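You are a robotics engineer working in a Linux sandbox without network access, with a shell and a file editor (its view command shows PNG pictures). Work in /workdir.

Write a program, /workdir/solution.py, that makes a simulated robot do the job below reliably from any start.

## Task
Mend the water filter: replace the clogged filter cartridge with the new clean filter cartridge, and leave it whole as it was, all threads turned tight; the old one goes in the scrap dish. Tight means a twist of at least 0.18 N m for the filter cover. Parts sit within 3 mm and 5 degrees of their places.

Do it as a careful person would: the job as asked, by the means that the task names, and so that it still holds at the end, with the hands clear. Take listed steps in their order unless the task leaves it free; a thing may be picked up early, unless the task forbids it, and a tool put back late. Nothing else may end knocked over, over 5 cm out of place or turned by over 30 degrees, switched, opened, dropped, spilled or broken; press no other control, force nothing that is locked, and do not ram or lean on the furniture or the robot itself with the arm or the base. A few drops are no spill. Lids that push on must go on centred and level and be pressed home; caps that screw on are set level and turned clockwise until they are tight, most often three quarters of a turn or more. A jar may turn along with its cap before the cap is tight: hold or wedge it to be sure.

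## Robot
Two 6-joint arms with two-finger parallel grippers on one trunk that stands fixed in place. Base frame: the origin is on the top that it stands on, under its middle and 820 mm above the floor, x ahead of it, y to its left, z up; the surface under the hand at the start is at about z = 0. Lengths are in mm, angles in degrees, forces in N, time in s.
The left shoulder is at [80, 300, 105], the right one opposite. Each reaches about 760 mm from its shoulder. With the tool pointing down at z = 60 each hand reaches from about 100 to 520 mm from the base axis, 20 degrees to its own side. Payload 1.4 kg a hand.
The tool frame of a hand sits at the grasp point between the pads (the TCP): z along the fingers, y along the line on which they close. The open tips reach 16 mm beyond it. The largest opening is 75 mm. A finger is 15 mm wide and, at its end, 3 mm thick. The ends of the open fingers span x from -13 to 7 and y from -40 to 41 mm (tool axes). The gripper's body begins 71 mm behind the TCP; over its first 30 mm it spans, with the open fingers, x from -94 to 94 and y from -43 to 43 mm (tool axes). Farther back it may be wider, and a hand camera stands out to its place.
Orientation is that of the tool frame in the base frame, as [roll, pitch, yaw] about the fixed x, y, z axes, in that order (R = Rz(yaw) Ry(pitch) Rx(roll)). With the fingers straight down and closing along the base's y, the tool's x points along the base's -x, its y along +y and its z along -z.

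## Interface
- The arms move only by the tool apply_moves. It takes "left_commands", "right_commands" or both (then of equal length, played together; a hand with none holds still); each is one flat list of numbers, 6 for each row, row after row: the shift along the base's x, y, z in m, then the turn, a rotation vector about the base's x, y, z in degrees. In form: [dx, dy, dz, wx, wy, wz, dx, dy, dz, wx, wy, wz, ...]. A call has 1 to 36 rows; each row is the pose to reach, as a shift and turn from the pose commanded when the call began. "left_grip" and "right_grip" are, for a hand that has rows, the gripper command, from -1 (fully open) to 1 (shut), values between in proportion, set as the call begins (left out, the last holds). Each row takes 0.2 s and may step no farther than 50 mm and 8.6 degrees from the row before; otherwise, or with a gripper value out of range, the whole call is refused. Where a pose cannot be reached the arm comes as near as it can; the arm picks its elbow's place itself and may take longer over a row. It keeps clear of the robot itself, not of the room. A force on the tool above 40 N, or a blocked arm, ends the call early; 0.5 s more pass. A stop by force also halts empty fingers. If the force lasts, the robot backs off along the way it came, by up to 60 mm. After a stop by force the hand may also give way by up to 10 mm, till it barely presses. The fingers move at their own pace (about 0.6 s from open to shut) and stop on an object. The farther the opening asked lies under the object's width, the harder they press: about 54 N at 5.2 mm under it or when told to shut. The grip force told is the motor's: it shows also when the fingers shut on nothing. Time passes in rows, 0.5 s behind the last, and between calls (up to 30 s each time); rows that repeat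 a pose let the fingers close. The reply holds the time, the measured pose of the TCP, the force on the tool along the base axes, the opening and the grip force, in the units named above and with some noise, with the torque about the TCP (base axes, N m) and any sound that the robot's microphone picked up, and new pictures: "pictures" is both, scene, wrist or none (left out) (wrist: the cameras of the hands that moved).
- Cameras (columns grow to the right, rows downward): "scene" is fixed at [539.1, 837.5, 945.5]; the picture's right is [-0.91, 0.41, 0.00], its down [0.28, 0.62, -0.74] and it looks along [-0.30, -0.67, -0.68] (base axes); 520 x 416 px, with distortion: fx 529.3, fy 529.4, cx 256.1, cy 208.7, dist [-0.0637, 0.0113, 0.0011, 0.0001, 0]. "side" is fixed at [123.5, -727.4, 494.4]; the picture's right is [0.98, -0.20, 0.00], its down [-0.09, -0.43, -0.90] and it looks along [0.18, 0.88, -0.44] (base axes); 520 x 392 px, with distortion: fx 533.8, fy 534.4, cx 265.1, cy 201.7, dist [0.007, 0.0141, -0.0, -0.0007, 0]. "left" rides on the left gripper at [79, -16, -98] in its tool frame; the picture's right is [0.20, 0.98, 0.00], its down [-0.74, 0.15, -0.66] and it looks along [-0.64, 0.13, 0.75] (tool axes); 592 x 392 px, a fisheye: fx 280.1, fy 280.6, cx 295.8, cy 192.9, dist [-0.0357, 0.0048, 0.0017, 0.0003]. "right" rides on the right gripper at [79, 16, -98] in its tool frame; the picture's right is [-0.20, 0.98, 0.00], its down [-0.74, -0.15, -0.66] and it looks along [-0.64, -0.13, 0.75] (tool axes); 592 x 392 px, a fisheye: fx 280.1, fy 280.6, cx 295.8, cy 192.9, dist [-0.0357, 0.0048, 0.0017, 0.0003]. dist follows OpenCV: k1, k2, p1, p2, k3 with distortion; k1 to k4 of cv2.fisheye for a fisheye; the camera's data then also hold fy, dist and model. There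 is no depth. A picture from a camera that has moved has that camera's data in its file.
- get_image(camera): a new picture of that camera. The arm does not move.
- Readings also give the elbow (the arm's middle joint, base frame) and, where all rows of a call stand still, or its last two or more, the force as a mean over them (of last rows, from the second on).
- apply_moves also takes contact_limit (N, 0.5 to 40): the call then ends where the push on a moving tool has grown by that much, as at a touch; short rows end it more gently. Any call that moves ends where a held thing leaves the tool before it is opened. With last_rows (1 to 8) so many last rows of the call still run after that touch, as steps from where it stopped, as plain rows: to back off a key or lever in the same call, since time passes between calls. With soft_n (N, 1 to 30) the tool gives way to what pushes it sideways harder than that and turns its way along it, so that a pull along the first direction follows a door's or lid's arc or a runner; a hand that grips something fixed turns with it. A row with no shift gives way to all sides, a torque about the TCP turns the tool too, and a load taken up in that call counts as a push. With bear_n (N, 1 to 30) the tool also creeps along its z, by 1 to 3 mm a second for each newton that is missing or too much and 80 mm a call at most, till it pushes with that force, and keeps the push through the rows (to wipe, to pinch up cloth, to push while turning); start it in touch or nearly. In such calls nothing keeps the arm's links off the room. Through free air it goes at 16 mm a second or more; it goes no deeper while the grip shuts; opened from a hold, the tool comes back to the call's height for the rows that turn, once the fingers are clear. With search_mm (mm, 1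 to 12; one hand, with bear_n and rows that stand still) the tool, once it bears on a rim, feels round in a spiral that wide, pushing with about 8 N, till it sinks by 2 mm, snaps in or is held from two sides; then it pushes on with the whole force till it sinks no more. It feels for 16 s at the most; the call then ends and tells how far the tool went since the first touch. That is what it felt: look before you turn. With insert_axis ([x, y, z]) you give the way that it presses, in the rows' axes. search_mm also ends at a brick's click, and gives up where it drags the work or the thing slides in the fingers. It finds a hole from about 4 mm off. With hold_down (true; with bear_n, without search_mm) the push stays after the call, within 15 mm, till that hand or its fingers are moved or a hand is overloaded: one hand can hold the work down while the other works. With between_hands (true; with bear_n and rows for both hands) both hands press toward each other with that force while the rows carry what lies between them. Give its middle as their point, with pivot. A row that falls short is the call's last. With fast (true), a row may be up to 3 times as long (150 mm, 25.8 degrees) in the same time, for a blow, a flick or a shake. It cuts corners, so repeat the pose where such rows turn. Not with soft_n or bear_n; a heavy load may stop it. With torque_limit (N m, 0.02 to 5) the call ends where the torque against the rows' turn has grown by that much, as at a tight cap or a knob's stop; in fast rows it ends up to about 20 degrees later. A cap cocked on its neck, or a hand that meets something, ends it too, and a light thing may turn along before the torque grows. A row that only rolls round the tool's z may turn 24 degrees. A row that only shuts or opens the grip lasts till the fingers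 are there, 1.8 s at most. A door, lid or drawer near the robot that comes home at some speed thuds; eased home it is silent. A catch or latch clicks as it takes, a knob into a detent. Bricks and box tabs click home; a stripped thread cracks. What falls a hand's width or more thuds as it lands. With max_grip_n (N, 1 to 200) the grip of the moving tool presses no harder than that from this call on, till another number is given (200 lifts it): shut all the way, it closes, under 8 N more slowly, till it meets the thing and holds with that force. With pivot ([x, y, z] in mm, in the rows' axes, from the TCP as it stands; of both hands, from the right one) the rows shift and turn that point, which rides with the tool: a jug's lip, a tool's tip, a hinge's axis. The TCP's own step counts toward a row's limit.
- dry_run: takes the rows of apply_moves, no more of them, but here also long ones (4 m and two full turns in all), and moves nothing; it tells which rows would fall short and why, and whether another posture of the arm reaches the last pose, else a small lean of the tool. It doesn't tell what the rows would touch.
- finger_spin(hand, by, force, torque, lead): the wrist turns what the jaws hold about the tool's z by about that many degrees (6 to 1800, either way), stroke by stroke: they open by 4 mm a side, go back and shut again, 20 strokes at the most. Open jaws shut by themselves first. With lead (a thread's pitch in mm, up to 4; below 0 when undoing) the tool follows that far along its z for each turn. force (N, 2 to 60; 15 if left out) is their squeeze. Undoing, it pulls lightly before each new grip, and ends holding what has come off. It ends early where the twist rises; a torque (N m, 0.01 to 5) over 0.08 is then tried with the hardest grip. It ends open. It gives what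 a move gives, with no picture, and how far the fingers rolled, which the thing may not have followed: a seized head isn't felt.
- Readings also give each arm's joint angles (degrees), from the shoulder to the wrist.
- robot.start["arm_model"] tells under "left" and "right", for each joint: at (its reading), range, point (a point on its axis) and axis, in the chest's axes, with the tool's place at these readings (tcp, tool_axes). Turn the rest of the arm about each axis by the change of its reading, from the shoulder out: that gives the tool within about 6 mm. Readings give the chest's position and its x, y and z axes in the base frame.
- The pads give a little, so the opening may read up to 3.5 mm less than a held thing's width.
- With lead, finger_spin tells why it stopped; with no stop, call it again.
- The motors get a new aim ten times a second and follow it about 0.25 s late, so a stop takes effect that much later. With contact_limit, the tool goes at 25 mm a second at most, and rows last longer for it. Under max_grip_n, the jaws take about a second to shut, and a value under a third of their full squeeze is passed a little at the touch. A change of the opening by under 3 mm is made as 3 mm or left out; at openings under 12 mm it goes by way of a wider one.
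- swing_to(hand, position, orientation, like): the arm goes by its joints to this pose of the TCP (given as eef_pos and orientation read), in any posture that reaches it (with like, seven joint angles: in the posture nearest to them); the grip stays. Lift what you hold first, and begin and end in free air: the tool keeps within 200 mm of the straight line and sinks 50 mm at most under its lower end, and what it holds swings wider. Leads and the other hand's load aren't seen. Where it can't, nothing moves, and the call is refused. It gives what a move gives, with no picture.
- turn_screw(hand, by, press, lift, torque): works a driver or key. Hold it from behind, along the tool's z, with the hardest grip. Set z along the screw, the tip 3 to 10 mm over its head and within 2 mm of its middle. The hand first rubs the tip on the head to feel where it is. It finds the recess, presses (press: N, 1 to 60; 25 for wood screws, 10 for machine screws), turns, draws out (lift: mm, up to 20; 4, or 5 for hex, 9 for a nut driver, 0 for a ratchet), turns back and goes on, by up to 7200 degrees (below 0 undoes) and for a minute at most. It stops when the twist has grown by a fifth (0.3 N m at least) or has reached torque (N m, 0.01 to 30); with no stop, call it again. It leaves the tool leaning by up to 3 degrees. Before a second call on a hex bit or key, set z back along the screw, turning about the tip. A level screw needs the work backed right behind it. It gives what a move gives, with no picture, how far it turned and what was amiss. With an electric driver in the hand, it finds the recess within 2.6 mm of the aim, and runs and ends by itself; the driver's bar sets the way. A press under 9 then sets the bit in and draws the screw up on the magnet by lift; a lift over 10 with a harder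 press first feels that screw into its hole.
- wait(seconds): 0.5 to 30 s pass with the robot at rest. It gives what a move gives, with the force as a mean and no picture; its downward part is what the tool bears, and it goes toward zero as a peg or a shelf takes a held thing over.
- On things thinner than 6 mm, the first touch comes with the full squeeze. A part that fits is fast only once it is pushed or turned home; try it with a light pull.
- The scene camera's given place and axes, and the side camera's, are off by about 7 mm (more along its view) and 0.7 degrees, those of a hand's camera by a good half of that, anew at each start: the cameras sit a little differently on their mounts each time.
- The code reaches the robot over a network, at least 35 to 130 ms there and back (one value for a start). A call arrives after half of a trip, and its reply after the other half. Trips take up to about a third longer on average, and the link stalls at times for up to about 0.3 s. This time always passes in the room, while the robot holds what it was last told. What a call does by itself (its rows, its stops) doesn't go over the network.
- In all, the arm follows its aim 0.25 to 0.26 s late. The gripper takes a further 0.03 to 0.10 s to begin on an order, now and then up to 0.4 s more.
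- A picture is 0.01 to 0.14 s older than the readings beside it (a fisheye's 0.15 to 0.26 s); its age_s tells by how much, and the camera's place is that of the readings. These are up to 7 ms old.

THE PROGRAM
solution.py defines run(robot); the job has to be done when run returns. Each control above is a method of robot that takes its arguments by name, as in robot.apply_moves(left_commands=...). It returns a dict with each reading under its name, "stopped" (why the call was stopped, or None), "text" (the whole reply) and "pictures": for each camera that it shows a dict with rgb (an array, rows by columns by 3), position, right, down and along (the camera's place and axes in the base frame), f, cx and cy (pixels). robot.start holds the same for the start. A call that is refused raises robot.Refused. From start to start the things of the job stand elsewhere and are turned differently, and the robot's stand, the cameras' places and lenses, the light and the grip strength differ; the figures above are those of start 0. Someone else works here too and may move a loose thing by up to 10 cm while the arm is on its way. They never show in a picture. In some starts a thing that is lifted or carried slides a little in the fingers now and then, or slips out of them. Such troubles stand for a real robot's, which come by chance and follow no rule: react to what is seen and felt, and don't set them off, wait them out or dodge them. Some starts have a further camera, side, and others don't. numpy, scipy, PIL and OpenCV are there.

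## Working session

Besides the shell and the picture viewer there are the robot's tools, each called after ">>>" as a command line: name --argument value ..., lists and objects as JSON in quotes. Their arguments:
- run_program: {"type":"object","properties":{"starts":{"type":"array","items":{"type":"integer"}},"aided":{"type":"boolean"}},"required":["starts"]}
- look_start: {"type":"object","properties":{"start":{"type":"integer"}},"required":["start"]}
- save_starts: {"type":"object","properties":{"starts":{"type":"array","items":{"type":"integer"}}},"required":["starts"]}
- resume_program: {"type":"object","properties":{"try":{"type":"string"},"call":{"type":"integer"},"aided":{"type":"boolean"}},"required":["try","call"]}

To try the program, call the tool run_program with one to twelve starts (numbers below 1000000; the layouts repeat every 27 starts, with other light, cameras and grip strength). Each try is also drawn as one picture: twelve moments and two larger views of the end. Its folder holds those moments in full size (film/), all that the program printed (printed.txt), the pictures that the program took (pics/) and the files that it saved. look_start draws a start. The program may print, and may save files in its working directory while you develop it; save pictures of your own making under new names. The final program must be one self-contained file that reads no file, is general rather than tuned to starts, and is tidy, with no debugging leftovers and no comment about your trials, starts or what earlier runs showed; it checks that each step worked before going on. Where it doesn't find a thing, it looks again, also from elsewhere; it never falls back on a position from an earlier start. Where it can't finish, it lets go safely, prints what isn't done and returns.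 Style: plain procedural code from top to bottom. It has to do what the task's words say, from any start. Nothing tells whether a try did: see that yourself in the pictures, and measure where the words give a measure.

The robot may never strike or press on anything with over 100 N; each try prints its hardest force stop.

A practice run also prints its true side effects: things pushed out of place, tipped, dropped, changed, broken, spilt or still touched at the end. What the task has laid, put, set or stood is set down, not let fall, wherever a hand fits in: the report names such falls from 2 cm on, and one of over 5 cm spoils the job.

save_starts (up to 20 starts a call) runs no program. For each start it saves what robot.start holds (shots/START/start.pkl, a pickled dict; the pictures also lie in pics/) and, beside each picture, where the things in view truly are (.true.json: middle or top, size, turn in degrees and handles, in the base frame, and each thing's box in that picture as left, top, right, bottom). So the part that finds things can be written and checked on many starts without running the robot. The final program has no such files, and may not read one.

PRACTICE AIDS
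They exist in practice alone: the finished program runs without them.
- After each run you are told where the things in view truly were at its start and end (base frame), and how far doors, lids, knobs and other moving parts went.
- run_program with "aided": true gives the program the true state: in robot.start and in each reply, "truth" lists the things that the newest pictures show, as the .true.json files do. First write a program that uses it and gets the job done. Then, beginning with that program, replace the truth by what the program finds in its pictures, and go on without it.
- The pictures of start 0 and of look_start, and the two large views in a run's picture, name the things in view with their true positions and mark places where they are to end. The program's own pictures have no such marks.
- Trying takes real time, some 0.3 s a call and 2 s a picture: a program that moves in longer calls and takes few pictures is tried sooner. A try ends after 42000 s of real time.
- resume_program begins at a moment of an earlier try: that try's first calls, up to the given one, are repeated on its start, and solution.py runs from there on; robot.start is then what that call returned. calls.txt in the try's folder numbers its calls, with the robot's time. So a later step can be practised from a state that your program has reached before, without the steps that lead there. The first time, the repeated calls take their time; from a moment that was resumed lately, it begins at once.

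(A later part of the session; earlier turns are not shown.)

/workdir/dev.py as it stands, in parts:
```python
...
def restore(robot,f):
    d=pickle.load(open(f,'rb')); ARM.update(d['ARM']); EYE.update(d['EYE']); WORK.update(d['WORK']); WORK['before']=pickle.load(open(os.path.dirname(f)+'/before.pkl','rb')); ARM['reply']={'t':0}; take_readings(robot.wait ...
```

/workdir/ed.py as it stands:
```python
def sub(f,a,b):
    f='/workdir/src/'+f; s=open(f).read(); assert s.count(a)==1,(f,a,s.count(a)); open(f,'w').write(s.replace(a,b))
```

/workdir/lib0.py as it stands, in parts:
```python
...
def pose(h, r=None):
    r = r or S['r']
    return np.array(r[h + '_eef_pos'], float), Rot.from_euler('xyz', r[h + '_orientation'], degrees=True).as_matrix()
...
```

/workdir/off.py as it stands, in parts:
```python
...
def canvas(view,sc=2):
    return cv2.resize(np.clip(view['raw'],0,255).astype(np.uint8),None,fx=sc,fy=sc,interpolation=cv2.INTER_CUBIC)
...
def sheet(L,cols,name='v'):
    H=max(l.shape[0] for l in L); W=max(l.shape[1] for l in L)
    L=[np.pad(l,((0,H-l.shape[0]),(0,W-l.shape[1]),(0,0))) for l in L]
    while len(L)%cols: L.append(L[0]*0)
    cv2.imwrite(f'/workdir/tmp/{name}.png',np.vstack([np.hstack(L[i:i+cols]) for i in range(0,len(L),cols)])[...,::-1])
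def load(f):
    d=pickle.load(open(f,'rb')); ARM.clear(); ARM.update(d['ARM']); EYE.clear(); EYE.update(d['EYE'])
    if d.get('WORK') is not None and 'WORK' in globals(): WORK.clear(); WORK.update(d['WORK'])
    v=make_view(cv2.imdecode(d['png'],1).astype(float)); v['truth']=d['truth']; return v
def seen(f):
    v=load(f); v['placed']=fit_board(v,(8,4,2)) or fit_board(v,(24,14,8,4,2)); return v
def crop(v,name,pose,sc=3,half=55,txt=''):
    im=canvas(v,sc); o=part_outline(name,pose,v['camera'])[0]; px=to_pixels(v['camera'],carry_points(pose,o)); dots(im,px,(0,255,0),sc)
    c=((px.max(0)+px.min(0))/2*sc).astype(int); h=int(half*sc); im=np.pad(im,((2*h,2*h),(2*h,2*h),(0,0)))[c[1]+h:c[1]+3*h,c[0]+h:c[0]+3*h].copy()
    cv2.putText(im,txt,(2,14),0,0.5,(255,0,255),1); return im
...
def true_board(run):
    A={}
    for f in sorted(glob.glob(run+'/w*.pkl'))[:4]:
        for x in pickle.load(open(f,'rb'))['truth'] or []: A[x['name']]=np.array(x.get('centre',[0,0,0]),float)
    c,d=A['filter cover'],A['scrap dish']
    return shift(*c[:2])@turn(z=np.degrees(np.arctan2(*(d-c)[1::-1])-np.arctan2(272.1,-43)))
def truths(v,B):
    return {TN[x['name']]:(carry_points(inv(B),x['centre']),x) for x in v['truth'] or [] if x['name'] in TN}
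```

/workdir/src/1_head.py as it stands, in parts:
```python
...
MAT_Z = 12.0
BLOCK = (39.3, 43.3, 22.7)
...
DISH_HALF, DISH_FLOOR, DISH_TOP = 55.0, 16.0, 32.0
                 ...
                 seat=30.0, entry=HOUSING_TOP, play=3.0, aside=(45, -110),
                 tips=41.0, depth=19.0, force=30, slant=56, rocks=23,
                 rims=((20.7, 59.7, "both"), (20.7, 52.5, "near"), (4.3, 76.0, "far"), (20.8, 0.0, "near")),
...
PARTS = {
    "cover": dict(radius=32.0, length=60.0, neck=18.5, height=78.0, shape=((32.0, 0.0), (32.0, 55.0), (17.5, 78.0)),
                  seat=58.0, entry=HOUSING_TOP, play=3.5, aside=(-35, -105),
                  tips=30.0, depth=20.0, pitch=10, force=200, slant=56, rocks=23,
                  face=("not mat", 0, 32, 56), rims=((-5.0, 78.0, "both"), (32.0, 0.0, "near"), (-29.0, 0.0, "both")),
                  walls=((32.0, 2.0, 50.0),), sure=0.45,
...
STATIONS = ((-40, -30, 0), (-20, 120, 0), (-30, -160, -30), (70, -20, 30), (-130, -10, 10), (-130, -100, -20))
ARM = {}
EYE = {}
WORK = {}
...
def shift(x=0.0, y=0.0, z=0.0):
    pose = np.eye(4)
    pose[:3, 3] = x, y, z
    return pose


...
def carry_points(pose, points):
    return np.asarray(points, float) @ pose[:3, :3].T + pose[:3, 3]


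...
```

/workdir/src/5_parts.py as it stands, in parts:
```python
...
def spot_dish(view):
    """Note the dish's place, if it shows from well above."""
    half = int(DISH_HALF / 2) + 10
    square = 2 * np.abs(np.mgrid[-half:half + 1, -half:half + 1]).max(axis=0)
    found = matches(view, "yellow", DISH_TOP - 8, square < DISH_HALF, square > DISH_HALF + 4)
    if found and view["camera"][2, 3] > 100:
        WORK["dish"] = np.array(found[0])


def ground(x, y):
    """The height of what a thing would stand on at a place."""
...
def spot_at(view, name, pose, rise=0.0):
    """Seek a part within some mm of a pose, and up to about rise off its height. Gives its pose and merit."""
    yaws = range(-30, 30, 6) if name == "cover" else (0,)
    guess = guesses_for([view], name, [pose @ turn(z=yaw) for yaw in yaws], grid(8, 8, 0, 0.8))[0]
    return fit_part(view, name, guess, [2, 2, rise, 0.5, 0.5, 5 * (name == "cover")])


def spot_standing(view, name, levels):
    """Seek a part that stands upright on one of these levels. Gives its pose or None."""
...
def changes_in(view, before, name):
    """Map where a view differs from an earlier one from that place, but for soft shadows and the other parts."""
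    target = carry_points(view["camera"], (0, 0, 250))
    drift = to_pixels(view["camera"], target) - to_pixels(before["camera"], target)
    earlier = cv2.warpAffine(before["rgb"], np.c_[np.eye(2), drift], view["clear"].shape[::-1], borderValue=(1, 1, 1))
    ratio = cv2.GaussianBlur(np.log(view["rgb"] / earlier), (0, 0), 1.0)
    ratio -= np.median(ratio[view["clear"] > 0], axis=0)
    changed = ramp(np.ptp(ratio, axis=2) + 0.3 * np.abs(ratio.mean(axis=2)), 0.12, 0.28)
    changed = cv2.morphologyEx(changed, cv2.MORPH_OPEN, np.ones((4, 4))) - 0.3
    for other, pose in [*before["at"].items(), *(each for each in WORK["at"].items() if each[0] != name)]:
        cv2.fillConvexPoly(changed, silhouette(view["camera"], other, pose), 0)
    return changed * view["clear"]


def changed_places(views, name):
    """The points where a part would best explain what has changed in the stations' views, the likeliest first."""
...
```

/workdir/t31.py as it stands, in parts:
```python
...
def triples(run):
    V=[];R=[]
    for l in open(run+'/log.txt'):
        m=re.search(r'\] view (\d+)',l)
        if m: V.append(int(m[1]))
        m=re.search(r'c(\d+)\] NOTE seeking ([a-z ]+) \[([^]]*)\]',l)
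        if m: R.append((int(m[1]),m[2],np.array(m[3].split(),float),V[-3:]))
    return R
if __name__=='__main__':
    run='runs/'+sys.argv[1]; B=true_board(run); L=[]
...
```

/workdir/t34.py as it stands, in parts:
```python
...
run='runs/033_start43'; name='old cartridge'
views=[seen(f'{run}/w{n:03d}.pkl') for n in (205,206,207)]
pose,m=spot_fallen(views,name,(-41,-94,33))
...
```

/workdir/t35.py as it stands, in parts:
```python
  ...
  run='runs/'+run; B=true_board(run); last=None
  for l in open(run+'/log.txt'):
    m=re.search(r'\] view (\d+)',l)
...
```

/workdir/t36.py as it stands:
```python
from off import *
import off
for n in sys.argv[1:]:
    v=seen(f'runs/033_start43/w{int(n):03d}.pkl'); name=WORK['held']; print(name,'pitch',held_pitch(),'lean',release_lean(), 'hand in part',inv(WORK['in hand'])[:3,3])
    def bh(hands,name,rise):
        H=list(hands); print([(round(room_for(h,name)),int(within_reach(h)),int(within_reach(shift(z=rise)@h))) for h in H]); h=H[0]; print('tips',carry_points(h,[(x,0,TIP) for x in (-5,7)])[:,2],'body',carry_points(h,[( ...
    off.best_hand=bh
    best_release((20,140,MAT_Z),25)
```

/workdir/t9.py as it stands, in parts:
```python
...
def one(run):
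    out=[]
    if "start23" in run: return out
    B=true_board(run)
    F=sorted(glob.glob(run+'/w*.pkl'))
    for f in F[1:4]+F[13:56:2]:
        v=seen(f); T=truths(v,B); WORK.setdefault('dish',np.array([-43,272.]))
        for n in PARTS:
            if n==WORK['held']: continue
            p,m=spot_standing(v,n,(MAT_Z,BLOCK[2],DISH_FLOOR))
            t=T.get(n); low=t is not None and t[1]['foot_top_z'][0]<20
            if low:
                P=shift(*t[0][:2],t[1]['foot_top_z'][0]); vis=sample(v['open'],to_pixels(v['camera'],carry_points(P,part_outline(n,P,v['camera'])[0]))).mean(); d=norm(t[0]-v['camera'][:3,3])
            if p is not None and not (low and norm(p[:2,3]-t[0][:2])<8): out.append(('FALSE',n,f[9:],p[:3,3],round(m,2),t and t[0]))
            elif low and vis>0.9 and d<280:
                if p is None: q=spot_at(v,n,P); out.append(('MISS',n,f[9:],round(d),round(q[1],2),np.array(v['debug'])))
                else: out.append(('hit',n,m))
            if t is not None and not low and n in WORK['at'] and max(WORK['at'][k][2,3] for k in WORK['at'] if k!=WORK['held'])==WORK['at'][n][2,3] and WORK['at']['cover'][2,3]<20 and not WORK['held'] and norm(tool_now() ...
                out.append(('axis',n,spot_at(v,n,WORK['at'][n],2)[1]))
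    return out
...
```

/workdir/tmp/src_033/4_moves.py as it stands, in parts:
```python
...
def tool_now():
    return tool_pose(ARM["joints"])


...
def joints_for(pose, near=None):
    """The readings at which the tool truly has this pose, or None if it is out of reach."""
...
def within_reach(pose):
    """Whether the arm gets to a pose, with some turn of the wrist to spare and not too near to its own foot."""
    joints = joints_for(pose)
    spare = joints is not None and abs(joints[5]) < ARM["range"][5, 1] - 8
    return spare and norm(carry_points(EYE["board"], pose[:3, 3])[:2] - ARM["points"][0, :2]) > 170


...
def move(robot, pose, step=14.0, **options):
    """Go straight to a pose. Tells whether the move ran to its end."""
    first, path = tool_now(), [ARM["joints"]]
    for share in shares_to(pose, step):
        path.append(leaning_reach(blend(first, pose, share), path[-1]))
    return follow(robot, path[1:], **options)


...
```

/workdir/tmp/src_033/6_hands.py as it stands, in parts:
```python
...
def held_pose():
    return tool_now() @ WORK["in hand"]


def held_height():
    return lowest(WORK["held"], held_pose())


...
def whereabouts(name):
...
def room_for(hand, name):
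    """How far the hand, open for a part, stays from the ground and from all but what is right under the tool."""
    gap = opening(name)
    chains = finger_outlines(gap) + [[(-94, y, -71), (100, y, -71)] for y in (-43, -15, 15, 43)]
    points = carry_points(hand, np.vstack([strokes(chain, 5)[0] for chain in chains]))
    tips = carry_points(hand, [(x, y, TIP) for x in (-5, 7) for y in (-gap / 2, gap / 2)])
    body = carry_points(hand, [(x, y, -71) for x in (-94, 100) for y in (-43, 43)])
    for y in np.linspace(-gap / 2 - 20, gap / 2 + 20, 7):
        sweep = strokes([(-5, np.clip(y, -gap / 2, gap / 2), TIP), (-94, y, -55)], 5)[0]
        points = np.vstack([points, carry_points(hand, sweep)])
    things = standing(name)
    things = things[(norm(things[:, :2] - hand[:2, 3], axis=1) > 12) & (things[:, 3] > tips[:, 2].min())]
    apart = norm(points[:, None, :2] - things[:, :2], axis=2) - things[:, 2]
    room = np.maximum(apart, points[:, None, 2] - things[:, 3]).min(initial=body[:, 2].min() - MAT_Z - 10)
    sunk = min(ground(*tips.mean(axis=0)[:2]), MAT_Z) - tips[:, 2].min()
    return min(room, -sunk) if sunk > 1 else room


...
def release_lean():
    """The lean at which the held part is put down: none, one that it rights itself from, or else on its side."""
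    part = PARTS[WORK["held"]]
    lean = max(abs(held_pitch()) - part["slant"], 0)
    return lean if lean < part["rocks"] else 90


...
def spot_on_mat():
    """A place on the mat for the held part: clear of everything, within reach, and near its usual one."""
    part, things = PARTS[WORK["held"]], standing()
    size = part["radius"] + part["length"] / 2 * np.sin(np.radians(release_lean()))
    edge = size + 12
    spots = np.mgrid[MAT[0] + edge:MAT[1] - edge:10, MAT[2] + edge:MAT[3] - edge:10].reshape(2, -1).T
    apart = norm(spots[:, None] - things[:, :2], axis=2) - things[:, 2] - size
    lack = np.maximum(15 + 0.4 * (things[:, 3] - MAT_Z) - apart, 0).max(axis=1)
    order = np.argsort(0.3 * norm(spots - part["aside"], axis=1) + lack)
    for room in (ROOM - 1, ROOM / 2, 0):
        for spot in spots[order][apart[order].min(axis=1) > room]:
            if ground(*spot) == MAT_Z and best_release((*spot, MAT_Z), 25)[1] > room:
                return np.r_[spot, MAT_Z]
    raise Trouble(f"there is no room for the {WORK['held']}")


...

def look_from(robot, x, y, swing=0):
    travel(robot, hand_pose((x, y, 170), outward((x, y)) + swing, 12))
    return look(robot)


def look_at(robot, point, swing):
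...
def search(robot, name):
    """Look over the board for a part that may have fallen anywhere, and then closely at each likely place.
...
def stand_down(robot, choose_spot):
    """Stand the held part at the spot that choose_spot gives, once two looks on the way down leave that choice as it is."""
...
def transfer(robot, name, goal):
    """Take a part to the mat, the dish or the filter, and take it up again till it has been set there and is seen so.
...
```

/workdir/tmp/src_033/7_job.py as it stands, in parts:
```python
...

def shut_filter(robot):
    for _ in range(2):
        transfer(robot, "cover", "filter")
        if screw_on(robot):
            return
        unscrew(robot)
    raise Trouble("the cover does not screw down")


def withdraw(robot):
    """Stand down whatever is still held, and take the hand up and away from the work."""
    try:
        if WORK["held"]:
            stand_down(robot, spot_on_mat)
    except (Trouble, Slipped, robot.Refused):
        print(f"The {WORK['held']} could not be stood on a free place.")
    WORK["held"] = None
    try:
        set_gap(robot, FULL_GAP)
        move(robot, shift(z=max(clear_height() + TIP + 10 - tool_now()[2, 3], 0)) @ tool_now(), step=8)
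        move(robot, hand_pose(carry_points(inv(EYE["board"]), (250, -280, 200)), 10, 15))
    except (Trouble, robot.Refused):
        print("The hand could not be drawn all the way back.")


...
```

```bash
cd /workdir && python3 t36.py 93 222
```

```text
cover pitch 53.28307516274347 lean 0 hand in part [-4.33 -3.68 46.79]
[(-11, 1, 1), (-8, 1, 1), (-2, 1, 1), (-5, 1, 1), (-2, 1, 1), (-7, 1, 1), (-2, 1, 1), (-13, 1, 1), (-2, 1, 1), (-2, 1, 1), (-2, 1, 1), (-2, 1, 1), (-2, 1, 1), (-2, 1, 1), (-2, 1, 1), (-2, 0, 0), (-2, 0, 0)]
tips [53.24 43.62] body [175.98 177.18  20.48  21.69]
old cartridge pitch 83.99892340406358 lean 90 hand in part [-7.96 -2.18 48.81]
[(-18, 1, 1), (-31, 1, 1), (-16, 1, 1), (-24, 1, 1), (-13, 1, 1), (-17, 1, 1), (-7, 1, 0), (-11, 1, 0), (0, 0, 0), (-5, 0, 0), (6, 0, 0), (0, 0, 0), (12, 0, 0), (7, 0, 0), (18, 0, 0), (12, 0, 0), (12, 0, 0)]
tips [24.82 26.07] body [102.04 102.04 122.32 122.32]
```

```bash
cd /workdir && python3 - <<'P'
from ed import sub
sub('1_head.py','force=30, slant=56, rocks=23','force=30, slant=52, rocks=23')
sub('1_head.py','force=200, slant=56, rocks=23','force=200, slant=52, rocks=23')
sub('6_hands.py','initial=body[:, 2].min() - MAT_Z - 10','initial=body[:, 2].min() - MAT_Z - 4')
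sub('6_hands.py','''size = part["radius"] + part["length"] / 2 * np.sin(np.radians(release_lean()))''','''size = np.hypot(part["radius"], 0.6 * part["length"] * np.sin(np.radians(release_lean())))''')
sub('6_hands.py','''def look_from(robot, x, y, swing=0):
''','''def look_from(robot, x, y, swing=0):
    """Look down from over a place, or from as near to it as the robot's mast and its other arm allow."""
    ahead, left, _ = carry_points(EYE["board"], (x, y, 0))
    x += max(120 - ahead, left + 20 - ahead, 0)
''')
sub('4_moves.py','''    """Whether the arm gets to a pose, with some turn of the wrist to spare and not too near to its own foot."""
    joints = joints_for(pose)
    spare = joints is not None and abs(joints[5]) < ARM["range"][5, 1] - 8
    return spare and norm(carry_points(EYE["board"], pose[:3, 3])[:2] - ARM["points"][0, :2]) > 170
''','''    """Whether the arm gets to a pose with some turn of the wrist to spare, clear of the mast and of both arms' feet."""
    joints, foot = joints_for(pose), ARM["points"][0, :2]
    tips, back, front = carry_points(EYE["board"] @ pose, [(0, 0, 0), (100, 0, -100), (-110, 0, -120)])[:, :2]
    clear = norm(tips - foot) > 170 and back[0] > 10 and norm(front - foot * [1, -1]) > 80
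    return clear and joints is not None and abs(joints[5]) < ARM["range"][5, 1] - 8
''')
sub('5_parts.py','''    changed = cv2.morphologyEx(changed, cv2.MORPH_OPEN, np.ones((4, 4))) - 0.3
''','''    changed = cv2.morphologyEx(changed, cv2.MORPH_OPEN, np.ones((4, 4)))
    changed = changed * (0.7 + 1.5 * view[PARTS[name]["face"][0]]) - 0.3
''')
sub('7_job.py','''    try:
        if WORK["held"]:
            stand_down(robot, spot_on_mat)
    except (Trouble, Slipped, robot.Refused):
        print(f"The {WORK['held']} could not be stood on a free place.")
    WORK["held"] = None
    try:
''','''    height = 0.0
    try:
        if WORK["held"]:
            stand_down(robot, spot_on_mat)
    except Slipped:
        print(f"The {WORK['held']} slipped out of the fingers.")
    except (Trouble, robot.Refused):
        print(f"No free place was reached for the {WORK['held']}, so it is let down where it is.")
        height = held_height() - ground(*held_pose()[:2, 3])
    WORK["held"] = None
    try:
        if height > 0:
            move(robot, shift(z=-height) @ tool_now(), step=8, free=False, contact_limit=20)
''')
P
cat > t30.py <<'P'
from off import *
import re
from multiprocessing import Pool
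def rounds(run):
    V=[];R=[];prev=None
    for l in open(run+'/log.txt'):
        m=re.search(r'\] view (\d+) by \w+ tool \[([^]]*)\]',l)
        if m: V.append((int(m[1]),np.array(m[2].split(),float)))
        m=re.search(r'NOTE seeking ([a-z ]+) \[',l)
        if m and len(V)>=9:
            R.append((m[1],[[n for n,p in V[:-3] if norm(p[:2]-s[:2])<12][-1] for s in STATIONS]))
        if m: V=[]
    return R
def one(a):
    run,name,ns=a; B=true_board(run); T={}
    views=[seen(f'{run}/w{n:03d}.pkl') for n in ns]; WORK['before']=pickle.load(open(run+'/before.pkl','rb'))
    for v in views: T.update(truths(v,B))
    P=np.array(changed_places(views,name))[:,:2]
    return run,name,T[name][0].round(),norm(P-T[name][0][:2],axis=1).round()
if __name__=='__main__':
    for r in Pool(2).map(one,[('runs/'+run,*r) for run in sys.argv[1:] for r in rounds('runs/'+run)]): print(*r)
P
python3 t30.py 033_start42 033_start43
```

```text
runs/033_start42 cover [-184.  169.   35.] [51. 22. 53. 44. 75.]
runs/033_start42 new cartridge [ -53. -110.   33.] [ 16. 340.  31. 260. 382.]
runs/033_start42 new cartridge [  21. -149.   33.] [ 20. 409. 331. 450. 366.]
runs/033_start42 gasket [ 43. -16.  23.] [  3. 257. 331. 355. 277.]
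runs/033_start42 strainer [118.  12.   5.] [370. 397.  12. 321. 415.]
runs/033_start43 cover [-131.  163.   39.] [46. 16. 56. 96. 37.]
runs/033_start43 cover [-131.  163.   39.] [46. 16. 56. 94. 37.]
runs/033_start43 cover [-131.  163.   39.] [46. 16. 56. 94. 59.]
runs/033_start43 cover [-131.  163.   39.] [46. 13. 56. 97. 93.]
runs/033_start43 new cartridge [ -24. -117.   33.] [ 15. 308. 280.  27. 267.]
runs/033_start43 new cartridge [  12. -100.   33.] [ 18. 273. 248. 232. 206.]
runs/033_start43 old cartridge [ -46. -101.   33.] [  4. 306. 233. 275. 267.]
```

```bash
cd /workdir && python3 - <<'P'
from ed import sub
sub('7_job.py','''        shut_filter(robot)
        print("Done''','''        shut_filter(robot)
        if whereabouts("old cartridge") != "dish":
            moves.append(("old cartridge", "dish"))
            transfer(robot, *moves[0])
        print("Done''')
P
python3 - <<'P'
from off import *
for run in sorted(glob.glob('runs/03[01]_start*')):
    F=sorted(glob.glob(run+'/w*.pkl')); D=[]
    for f in F[10:]:
        d=pickle.load(open(f,'rb')); D.append(d['WORK']['dish'])
    WORK.clear(); WORK.update(d['WORK']); print(run[5:],whereabouts('old cartridge'),np.ptp(D,axis=0),end='; ')
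P
echo; python3 t14.py 2>&1 | tail -32 | cut -c1-200
```

```text
030_start40 mat [ 4. 36.]; 030_start41 astray [ 4. 46.]; 031_start2700 dish [ 6. 20.]; 031_start2701 dish [ 6. 32.]; 031_start2702 dish [ 4. 44.]; 031_start2703 dish [ 4. 16.]; 031_start2704 filter [ 4. 18.]; 031_start2705 dish [ 6. 36.]; 031_start2706 dish [ 4. 30.]; 031_start2707 dish [ 4. 34.]; 031_start2708 dish [ 6. 40.]; 031_start2709 dish [ 6. 40.]; 031_start2710 dish [ 6. 28.]; 031_start2711 dish [ 8. 42.]; 
0 [303.0, -89.0] |cov -25,-104 r13 y-24 |gas -55,77 r12 y0 |str -46,135 r23 y0 |old -43,272 r59 y0 |new p5 r25 y0 |str p5 r19 y0 |gas p5 r12 y0 |cov p10 r14 y-12 0s
1 [283.0, -89.0] |cov -25,-104 r12 y-24 |gas -55,77 r14 y0 |str -46,135 r23 y0 |old -43,272 r59 y0 |new p5 r23 y0 |str p5 r21 y0 |gas p5 r14 y0 |cov p10 r11 y12 0s
2 [307.0, -85.0] |cov -25,-104 r12 y-12 |gas -55,77 r11 y0 |str -46,135 r23 y0 |old -43,272 r59 y0 |new p5 r30 y0 |str p5 r18 y0 |gas p5 r11 y0 |cov p10 r11 y0 0s
3 [301.0, -49.0] |cov -25,-104 r13 y-24 |gas -55,77 r12 y0 |str -46,135 r23 y0 |old -43,272 r59 y0 |new p5 r25 y0 |str p5 r18 y0 |gas p5 r12 y0 |cov p10 r14 y-12 0s
4 [303.0, -20.0] |cov -25,-104 r12 y-24 |gas -55,77 r12 y0 |str -46,135 r23 y0 |old -43,272 r59 y0 |new p5 r24 y0 |str p5 r18 y0 |gas p5 r12 y0 |cov p10 r10 y12 0s
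5 [312.0, -18.0] |cov -25,-104 r11 y-12 |gas -55,77 r11 y0 |str -46,135 r23 y0 |old -43,272 r59 y0 |new p5 r25 y0 |str p5 r18 y0 |gas p5 r11 y0 |cov p10 r17 y-12 0s
6 [303.0, -59.0] |cov -25,-104 r13 y-24 |gas -55,77 r12 y0 |str -46,135 r23 y0 |old -43,272 r59 y0 |new p5 r25 y0 |str p5 r18 y0 |gas p5 r12 y0 |cov p10 r10 y12 0s
7 [290.0, -105.0] |cov -25,-104 r13 y-24 |gas -55,77 r13 y0 |str -46,135 r23 y0 |old -43,272 r59 y0 |new p5 r26 y0 |str p5 r19 y0 |gas p5 r13 y0 |cov p10 r15 y-12 0s
8 [304.0, -44.0] |cov -25,-104 r11 y-12 |gas -55,77 r11 y0 |str -46,135 r23 y0 |old -43,272 r59 y0 |new p5 r27 y0 |str p5 r18 y0 |gas p5 r11 y0 |cov p10 r19 y-12 0s
9 [291.0, -82.0] |cov -25,-104 r12 y-24 |gas -55,77 r14 y0 |str -46,135 r23 y0 |old -43,272 r59 y0 |new p5 r23 y0 |str p5 r21 y0 |gas p5 r14 y0 |cov p10 r12 y12 0s
10 [315.0, -56.0] |cov -25,-104 r12 y-24 |gas -55,77 r12 y0 |str -46,135 r23 y0 |old -43,272 r59 y0 |new p5 r24 y0 |str p5 r18 y0 |gas p5 r12 y0 |cov p10 r10 y12 0s
11 [303.0, -98.0] |cov -25,-104 r13 y-24 |gas -55,77 r13 y0 |str -46,135 r23 y0 |old -43,272 r59 y0 |new p5 r25 y0 |str p5 r19 y0 |gas p5 r13 y0 |cov p10 r10 y12 0s
12 [240.0, -51.0] |cov -25,-104 r10 y24 |gas -55,77 r12 y0 |str -46,135 r21 y0 |old -43,272 r59 y0 |new p5 r19 y0 |str p5 r21 y0 |gas p5 r12 y0 |cov p10 r10 y0 0s
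13 [302.0, -43.0] |cov -25,-104 r12 y-24 |gas -55,77 r12 y0 |str -46,135 r23 y0 |old -43,272 r59 y0 |new p5 r24 y0 |str p5 r18 y0 |gas p5 r12 y0 |cov p10 r10 y12 0s
14 [298.0, -63.0] |cov -25,-104 r11 y-12 |gas -55,77 r11 y0 |str -46,135 r23 y0 |old -43,272 r59 y0 |new p5 r27 y0 |str p5 r18 y0 |gas p5 r11 y0 |cov p10 r19 y-12 0s
15 [314.0, -39.0] |cov -25,-104 r11 y-12 |gas -55,77 r11 y0 |str -46,135 r23 y0 |old -43,272 r59 y0 |new p5 r26 y0 |str p5 r18 y0 |gas p5 r11 y0 |cov p10 r17 y-12 0s
16 [306.0, -94.0] |cov -25,-104 r13 y-24 |gas -55,77 r12 y0 |str -46,135 r23 y0 |old -43,272 r59 y0 |new p5 r25 y0 |str p5 r19 y0 |gas p5 r12 y0 |cov p10 r14 y-12 0s
17 [307.0, -95.0] |cov -25,-104 r11 y-12 |gas -55,77 r12 y0 |str -46,135 r23 y0 |old -43,272 r59 y0 |new p5 r27 y0 |str p5 r18 y0 |gas p5 r12 y0 |cov p10 r19 y-12 0s
18 [304.0, -96.0] |cov -25,-104 r13 y-24 |gas -55,77 r12 y0 |str -46,135 r23 y0 |old -43,272 r59 y0 |new p5 r25 y0 |str p5 r19 y0 |gas p5 r12 y0 |cov p10 r15 y-12 0s
19 [292.0, -90.0] |cov -25,-104 r11 y-12 |gas -55,77 r12 y0 |str -46,135 r23 y0 |old -43,272 r59 y0 |new p5 r27 y0 |str p5 r18 y0 |gas p5 r12 y0 |cov p10 r18 y-12 0s
20 [310.0, -69.0] |cov -25,-104 r11 y-12 |gas -55,77 r11 y0 |str -46,135 r23 y0 |old -43,272 r59 y0 |new p5 r27 y0 |str p5 r18 y0 |gas p5 r11 y0 |cov p10 r19 y-12 0s
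21 [302.0, -128.0] |cov -25,-104 r12 y-12 |gas -55,77 r12 y0 |str -46,135 r23 y0 |old -43,272 r59 y0 |new p5 r30 y0 |str p5 r18 y0 |gas p5 r12 y0 |cov p10 r10 y0 0s
22 [306.0, -40.0] |cov -25,-104 r11 y-12 |gas -55,77 r11 y0 |str -46,135 r23 y0 |old -43,272 r59 y0 |new p5 r27 y0 |str p5 r18 y0 |gas p5 r11 y0 |cov p10 r19 y-12 0s
23 [307.0, -22.0] |cov -25,-104 r13 y-24 |gas -55,77 r11 y0 |str -46,135 r23 y0 |old -43,272 r59 y0 |new p5 r25 y0 |str p5 r18 y0 |gas p5 r11 y0 |cov p10 r16 y-12 0s
24 [293.0, -83.0] |cov -25,-104 r12 y-24 |gas -55,77 r13 y0 |str -46,135 r23 y0 |old -43,272 r59 y0 |new p5 r24 y0 |str p5 r20 y0 |gas p5 r13 y0 |cov p10 r10 y12 0s
25 [293.0, -64.0] |cov -25,-104 r13 y-24 |gas -55,77 r12 y0 |str -46,135 r23 y0 |old -43,272 r59 y0 |new p5 r25 y0 |str p5 r19 y0 |gas p5 r12 y0 |cov p10 r10 y12 0s
26 [315.0, -67.0] |cov -25,-104 r12 y-24 |gas -55,77 r12 y0 |str -46,135 r23 y0 |old -43,272 r59 y0 |new p5 r24 y0 |str p5 r19 y0 |gas p5 r12 y0 |cov p10 r10 y12 0s
```

```bash
cd /workdir && cat > t37.py <<'P'
from off import *
from multiprocessing import Pool
import re
def one(run):
    out=[]; B=true_board(run)
    for n,by in re.findall(r'view (\d+) by (check_hold|look_from|survey)',open(run+'/log.txt').read()):
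        v=seen(f'{run}/w{int(n):03d}.pkl'); WORK.pop('dish',None); spot_dish(v); c=v['camera'][:3,3]
        if 'dish' in WORK: out.append((norm(c[:2]-WORK['dish'])/(c[2]-24),norm(WORK['dish']-(-43,272)),int(n),by!='check_hold'))
    return out
R=np.array(sum(Pool(2).map(one,sorted(glob.glob('runs/031_start*'))),[]))
for lo,hi in ((0,.5),(.5,1),(1,1.25),(1.25,1.5),(1.5,1.75),(1.75,2),(2,3),(3,9)):
    s=R[(R[:,0]>=lo)&(R[:,0]<hi)]
    if len(s): print(lo,hi,len(s),int(s[:,3].sum()),np.percentile(s[:,1],[50,90,100]))
P
python3 t37.py
```

```text
0.5 1 23 0 [6.71 6.71 9.43]
1 1.25 54 24 [2.24 5.   6.71]
1.25 1.5 64 9 [4.12 6.08 8.06]
1.5 1.75 243 76 [ 6.08  8.45 22.02]
1.75 2 73 20 [ 8.06 10.05 24.19]
2 3 30 3 [16.52 24.04 34.01]
```

```bash
cd /workdir && python3 - <<'P'
from ed import sub
sub('5_parts.py','''    """Note the dish's place, if it shows from well above."""
    half = int(DISH_HALF / 2) + 10
''','''    """Note the dish's place, if it shows for the first time or from well above."""
    half, (*eye, eye_height) = int(DISH_HALF / 2) + 10, view["camera"][:3, 3]
''')
sub('5_parts.py','''    if found and view["camera"][2, 3] > 100:
''','''    if found and ("dish" not in WORK or norm(np.subtract(found[0], eye)) < 1.5 * (eye_height - DISH_TOP + 8)):
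''')
s=open('t9.py').read()
s=s.replace("p,m=spot_standing(v,n,(MAT_Z,BLOCK[2],DISH_FLOOR))","p=spot_standing(v,n,(MAT_Z,BLOCK[2],DISH_FLOOR)); m=0 if p is None else spot_at(v,n,p)[1]")
open('t9.py','w').write(s)
P
time python3 t9.py 2>&1 | tail -30 | cut -c1-150; ./build.sh dev.py; rm -rf tmp/src_034; cp -r src tmp/src_034
```

```text
MISS new cartridge start2702/w039.pkl 182 0.05 [0.5  0.65]
MISS new cartridge start2703/w039.pkl 187 0.1 [0.55 0.64]
MISS gasket start2704/w035.pkl 253 -0.93 [0.22 0.31]
MISS cover start2704/w037.pkl 225 0.1 [0.55 0.91]
MISS gasket start2704/w041.pkl 166 -1.23 [0.21 0.25]
MISS gasket start2704/w047.pkl 160 -0.34 [0.21 0.6 ]
MISS gasket start2704/w049.pkl 251 -0.93 [0.2  0.31]
MISS new cartridge start2705/w039.pkl 177 0.05 [0.5  0.56]
MISS old cartridge start2705/w043.pkl 163 0.39 [0.84 0.97]
FALSE gasket start2706/w025.pkl [85.63 74.49 12.  ] 0.01 [  0.01  -1.   102.  ]
MISS new cartridge start2707/w013.pkl 251 -0.04 [0.41 0.51]
MISS new cartridge start2707/w015.pkl 252 -0.18 [0.27 0.5 ]
MISS new cartridge start2707/w017.pkl 253 -1.42 [0.37 0.22]
MISS new cartridge start2707/w019.pkl 253 -0.75 [0.41 0.35]
MISS new cartridge start2707/w039.pkl 181 0.07 [0.52 0.65]
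MISS new cartridge start2708/w013.pkl 245 -0.09 [0.36 0.54]
MISS new cartridge start2708/w015.pkl 247 -0.04 [0.41 0.5 ]
MISS new cartridge start2708/w017.pkl 249 -0.61 [0.31 0.38]
MISS new cartridge start2708/w019.pkl 249 -0.25 [0.2 0.6]
MISS new cartridge start2709/w039.pkl 184 0.05 [0.5  0.54]
MISS new cartridge start2711/w017.pkl 256 -0.14 [0.31 0.52]
MISS new cartridge start2711/w039.pkl 179 0.01 [0.46 0.57]
hit cover 13 [0.11 0.11 0.16]
hit gasket 92 [0.32 0.41 0.45]
hit strainer 48 [0.15 0.19 0.26]
hit old cartridge 6 [0.34 0.35 0.39]
hit new cartridge 89 [0.12 0.23 0.4 ]
axis gasket 1 [-0.16 -0.16 -0.16]
axis old cartridge 1 [0.29 0.29 0.29]
axis new cartridge 4 [0.38 0.4  0.44]
real	1m17.136s
user	2m29.638s
sys	0m1.388s
```

```bash
cd /workdir && python3 t9.py 2>&1 | grep FALSE; python3 - <<'P'
from off import *
v=seen('runs/031_start2706/w025.pkl'); p=spot_standing(v,'gasket',(MAT_Z,)); print(WORK['held'],WORK['at']['gasket'][:3,3]); sheet([canvas(v,1),crop(v,'gasket',p,4,45)],2)
P
```

```text
FALSE gasket start2706/w025.pkl [85.63 74.49 12.  ] 0.01 [  0.01  -1.   102.  ]
None [ 0.  0. 99.]
```

View /workdir/tmp/v.png

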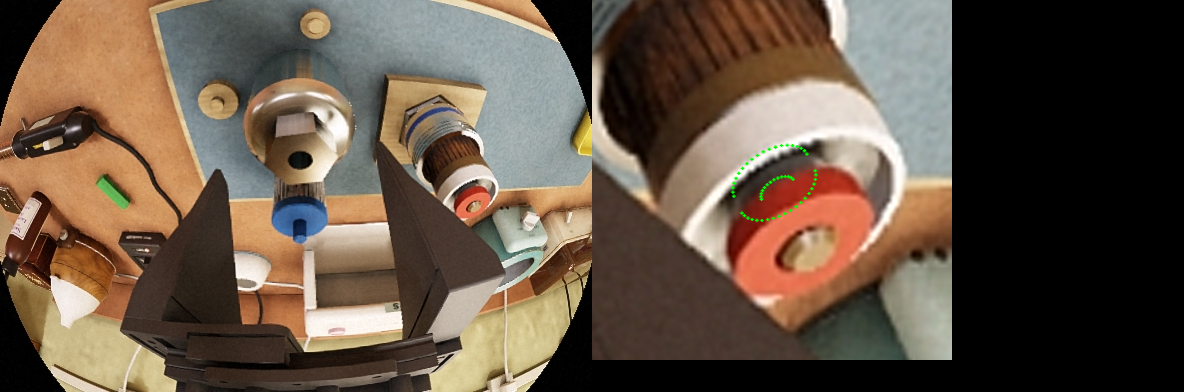

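>>> run_program --starts '[2703,2704,2712,2713,2714,2715,2716,2717,2718,2719,2720,2721]' --aided true

```text
start 2703: the program ran to its end; ended at 1084 s after 702 calls; force stops 0; side effects: none; picture: runs/034_start2703/film.png
truly, at the start (base frame, mm): clean filter cartridge middle [353.0, -157.0, 50.0], turned -89.0 degrees; filter cover middle [301.0, -49.0, 88.0], turned -89.0 degrees; filter scrap top [253.0, 222.0, 16.0], turned -89.0 degrees; roller heater switch middle [445.0, 300.0, 28.0], turned to -0.0 degrees (shut 0.0, open 50.0); rechargeable cell middle [382.0, -372.0, 8.0], turned -69.0 degrees; roller heater lid middle [513.0, 376.0, 102.0], turned to -0.0 degrees (shut 0.0, open 95.0); hair dryer switch middle [340.0, 421.0, 48.0], turned to -0.0 degrees (shut 0.0, open 50.0); curling wand cord middle [540.0, -285.0, 49.0]; wax heat dial middle [420.0, 150.0, 40.0], turned to 0.0 degrees (shut 0.0, open 140.0); curling wand switch middle [277.0, -373.0, 44.0], turned to -0.0 degrees (shut 0.0, open 50.0); hair dryer middle [324.0, 388.0, 36.0], turned -89.0 degrees; roller heater middle [514.0, 376.0, 35.0], turned -89.0 degrees; battery charger middle [520.0, -379.0, 14.0], turned -89.0 degrees; scrap dish middle [253.0, 222.0, 22.0], turned -89.0 degrees; wax warmer middle [508.0, 151.0, 38.0], turned -89.0 degrees; toothbrush charger middle [549.0, -238.0, 17.0], turned -89.0 degrees
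truly, at the end (base frame, mm): clean filter cartridge middle [301.0, -50.0, 68.0], turned -74.0 degrees; filter cover middle [301.0, -49.0, 88.0], turned 46.0 degrees; clogged filter cartridge middle [251.0, 222.0, 54.0], turned -51.0 degrees; filter scrap top [253.0, 222.0, 16.0], turned -89.0 degrees; hair dryer switch middle [340.0, 421.0, 48.0], turned to -0.0 degrees (shut 0.0, open 50.0); hair dryer middle [324.0, 388.0, 36.0], turned -89.0 degrees; curling wand switch middle [277.0, -373.0, 44.0], turned to -0.0 degrees (shut 0.0, open 50.0); hot roller middle [347.0, 478.0, 30.0], turned 91.0 degrees; roller heater lid middle [513.0, 376.0, 102.0], turned to -0.0 degrees (shut 0.0, open 95.0); curling wand middle [284.0, -473.0, 18.0], turned -89.0 degrees; roller heater switch middle [445.0, 300.0, 28.0], turned to -0.0 degrees (shut 0.0, open 50.0); rechargeable cell middle [382.0, -372.0, 8.0], turned -69.0 degrees; scrap dish middle [253.0, 222.0, 22.0], turned -89.0 degrees; cleaner start button middle [419.0, 570.0, 25.0], slid to -0.0 (shut 0.0, open 3.0); roller heater middle [514.0, 376.0, 35.0], turned -89.0 degrees; water filter housing middle [301.0, -49.0, 38.0], turned -92.0 degrees
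truly, parts that move: roller heater switch turns from 0 (shut) to 50 (open) degrees: -0 at the start, -0 to -0 on the way, -0 at the end; roller heater lid turns from 0 (shut) to 95 (open) degrees: -0 at the start, -0 to -0 on the way, -0 at the end; hair dryer switch turns from 0 (shut) to 50 (open) degrees: -0 at the start, -0 to -0 on the way, -0 at the end; wax heat dial turns from 0 (shut) to 140 (open) degrees: 0 at the start, 0 to 0 on the way, 0 at the end; curling wand switch turns from 0 (shut) to 50 (open) degrees: -0 at the start, -0 to -0 on the way, -0 at the end; nail lamp button slides from 0 (shut) to 3 (open) mm: -0 at the start, -0 to -0 on the way, -0 at the end; cleaner start button slides from 0 (shut) to 3 (open) mm: -0 at the start, -0 to -0 on the way, -0 at the end; ultrasonic cleaner lid turns from 0 (shut) to 100 (open) degrees: -0 at the start, -0 to -0 on the way, -0 at the end
The old cartridge slipped out of the fingers.
The old cartridge slipped out of the fingers.
The gasket slipped out of the fingers.
Done: the new cartridge is in, the cover is tight, and the old cartridge is in the dish.

start 2704: the program ran to its end; ended at 859 s after 549 calls; force stops 0; side effects: none; picture: runs/034_start2704/film.png
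truly, at the start (base frame, mm): clean filter cartridge middle [360.0, -124.0, 50.0], turned -86.0 degrees; filter cover middle [303.0, -20.0, 88.0], turned -86.0 degrees; filter scrap top [240.0, 248.0, 16.0], turned -86.0 degrees; roller heater switch middle [427.0, 337.0, 28.0], turned to -0.0 degrees (shut 0.0, open 50.0); rechargeable cell middle [401.0, -338.0, 8.0], turned -66.0 degrees; curling wand switch middle [296.0, -344.0, 44.0], turned to -0.0 degrees (shut 0.0, open 50.0); wax heat dial middle [410.0, 185.0, 40.0], turned to 0.0 degrees (shut 0.0, open 140.0); roller heater lid middle [491.0, 417.0, 102.0], turned to -0.0 degrees (shut 0.0, open 95.0); sprung minus contact middle [526.0, -338.0, 24.0], slid to -0.0 (shut 0.0, open 4.0); wax warmer middle [498.0, 192.0, 38.0], turned -86.0 degrees; curling wand middle [308.0, -444.0, 18.0], turned -86.0 degrees; curling wand cord middle [554.0, -242.0, 49.0]; battery charger middle [539.0, -337.0, 14.0], turned -86.0 degrees; roller heater middle [492.0, 417.0, 35.0], turned -86.0 degrees; hair dryer switch middle [316.0, 452.0, 48.0], turned to -0.0 degrees (shut 0.0, open 50.0); scrap dish middle [240.0, 248.0, 22.0], turned -86.0 degrees
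truly, at the end (base frame, mm): clean filter cartridge middle [302.0, -21.0, 68.0], turned -74.0 degrees; filter cover middle [303.0, -20.0, 88.0], turned 71.0 degrees; clogged filter cartridge middle [245.0, 235.0, 54.0], turned -52.0 degrees; filter scrap top [240.0, 248.0, 16.0], turned -86.0 degrees; hair dryer switch middle [316.0, 452.0, 48.0], turned to -0.0 degrees (shut 0.0, open 50.0); curling wand switch middle [296.0, -344.0, 44.0], turned to -0.0 degrees (shut 0.0, open 50.0); hair dryer middle [301.0, 418.0, 36.0], turned -86.0 degrees; roller heater lid middle [491.0, 417.0, 102.0], turned to -0.0 degrees (shut 0.0, open 95.0); hot roller middle [319.0, 510.0, 30.0], turned 94.0 degrees; roller heater switch middle [427.0, 337.0, 28.0], turned to -0.0 degrees (shut 0.0, open 50.0); curling wand middle [308.0, -444.0, 18.0], turned -86.0 degrees; rechargeable cell middle [401.0, -338.0, 8.0], turned -66.0 degrees; scrap dish middle [240.0, 248.0, 22.0], turned -86.0 degrees; roller heater middle [492.0, 417.0, 35.0], turned -86.0 degrees; wax heat dial middle [410.0, 185.0, 40.0], turned to 0.0 degrees (shut 0.0, open 140.0); cleaner start button middle [387.0, 605.0, 25.0], slid to -0.0 (shut 0.0, open 3.0)
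truly, parts that move: roller heater switch turns from 0 (shut) to 50 (open) degrees: -0 at the start, -0 to -0 on the way, -0 at the end; curling wand switch turns from 0 (shut) to 50 (open) degrees: -0 at the start, -0 to -0 on the way, -0 at the end; wax heat dial turns from 0 (shut) to 140 (open) degrees: 0 at the start, 0 to 0 on the way, 0 at the end; roller heater lid turns from 0 (shut) to 95 (open) degrees: -0 at the start, -0 to -0 on the way, -0 at the end; sprung minus contact slides from 0 (shut) to 4 (open) mm: -0 at the start, -0 to -0 on the way, -0 at the end; hair dryer switch turns from 0 (shut) to 50 (open) degrees: -0 at the start, -0 to -0 on the way, -0 at the end; lavender oil bottle pump slides from 0 (shut) to 14 (open) mm: -0 at the start, -0 to -0 on the way, -0 at the end; cleaner start button slides from 0 (shut) to 3 (open) mm: -0 at the start, -0 to -0 on the way, -0 at the end
Done: the new cartridge is in, the cover is tight, and the old cartridge is in the dish.

start 2712: the program ran to its end; ended at 775 s after 487 calls; force stops 0; side effects: none; picture: runs/034_start2712/film.png
truly, at the start (base frame, mm): clean filter cartridge middle [284.0, -162.0, 50.0], turned -93.0 degrees; filter cover middle [240.0, -51.0, 88.0], turned -93.0 degrees; filter scrap top [210.0, 222.0, 16.0], turned -93.0 degrees; curling wand cord middle [463.0, -302.0, 49.0]; roller heater switch middle [406.0, 288.0, 28.0], turned to -0.0 degrees (shut 0.0, open 50.0); roller heater lid middle [480.0, 359.0, 102.0], turned to -0.0 degrees (shut 0.0, open 95.0); toothbrush charger middle [475.0, -256.0, 17.0], turned -93.0 degrees; sprung minus contact middle [423.0, -394.0, 24.0], slid to -0.0 (shut 0.0, open 4.0); roller heater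 middle [480.0, 359.0, 35.0], turned -93.0 degrees; battery charger middle [436.0, -394.0, 14.0], turned -93.0 degrees; rechargeable cell middle [299.0, -379.0, 8.0], turned -73.0 degrees; hair dryer switch middle [311.0, 416.0, 48.0], turned to -0.0 degrees (shut 0.0, open 50.0); battery charger cord middle [560.0, -349.0, 86.0]; nail lamp button middle [476.0, -131.0, 109.0], slid to -0.0 (shut 0.0, open 3.0); wax heat dial middle [372.0, 139.0, 40.0], turned to 0.0 degrees (shut 0.0, open 140.0); wax warmer middle [459.0, 135.0, 38.0], turned -93.0 degrees
truly, at the end (base frame, mm): clean filter cartridge middle [239.0, -52.0, 68.0], turned -75.0 degrees; filter cover middle [240.0, -51.0, 88.0], turned 50.0 degrees; clogged filter cartridge middle [210.0, 222.0, 54.0], turned -56.0 degrees; filter scrap top [210.0, 222.0, 16.0], turned -93.0 degrees; hair dryer switch middle [311.0, 416.0, 48.0], turned to -0.0 degrees (shut 0.0, open 50.0); curling wand switch middle [194.0, -372.0, 44.0], turned to -0.0 degrees (shut 0.0, open 50.0); hair dryer middle [292.0, 384.0, 36.0], turned -93.0 degrees; hot roller middle [321.0, 472.0, 30.0], turned 87.0 degrees; roller heater lid middle [480.0, 359.0, 102.0], turned to -0.0 degrees (shut 0.0, open 95.0); rechargeable cell middle [299.0, -379.0, 8.0], turned -73.0 degrees; curling wand middle [194.0, -473.0, 18.0], turned -93.0 degrees; roller heater switch middle [406.0, 288.0, 28.0], turned to -0.0 degrees (shut 0.0, open 50.0); roller heater middle [480.0, 359.0, 35.0], turned -93.0 degrees; cleaner start button middle [399.0, 559.0, 25.0], slid to -0.0 (shut 0.0, open 3.0); curling wand cord middle [463.0, -302.0, 49.0]; sprung minus contact middle [423.0, -394.0, 24.0], slid to -0.0 (shut 0.0, open 4.0)
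truly, parts that move: roller heater switch turns from 0 (shut) to 50 (open) degrees: -0 at the start, -0 to -0 on the way, -0 at the end; roller heater lid turns from 0 (shut) to 95 (open) degrees: -0 at the start, -0 to -0 on the way, -0 at the end; sprung minus contact slides from 0 (shut) to 4 (open) mm: -0 at the start, -0 to -0 on the way, -0 at the end; hair dryer switch turns from 0 (shut) to 50 (open) degrees: -0 at the start, -0 to -0 on the way, -0 at the end; nail lamp button slides from 0 (shut) to 3 (open) mm: -0 at the start, -0 to -0 on the way, -0 at the end; wax heat dial turns from 0 (shut) to 140 (open) degrees: 0 at the start, 0 to 0 on the way, 0 at the end; curling wand switch turns from 0 (shut) to 50 (open) degrees: -0 at the start, -0 to -0 on the way, -0 at the end; cleaner start button slides from 0 (shut) to 3 (open) mm: -0 at the start, -0 to -0 on the way, -0 at the end
Done: the new cartridge is in, the cover is tight, and the old cartridge is in the dish.

start 2713: the program ran to its end; ended at 1032 s after 637 calls; force stops 0; side effects: none; picture: runs/034_start2713/film.png
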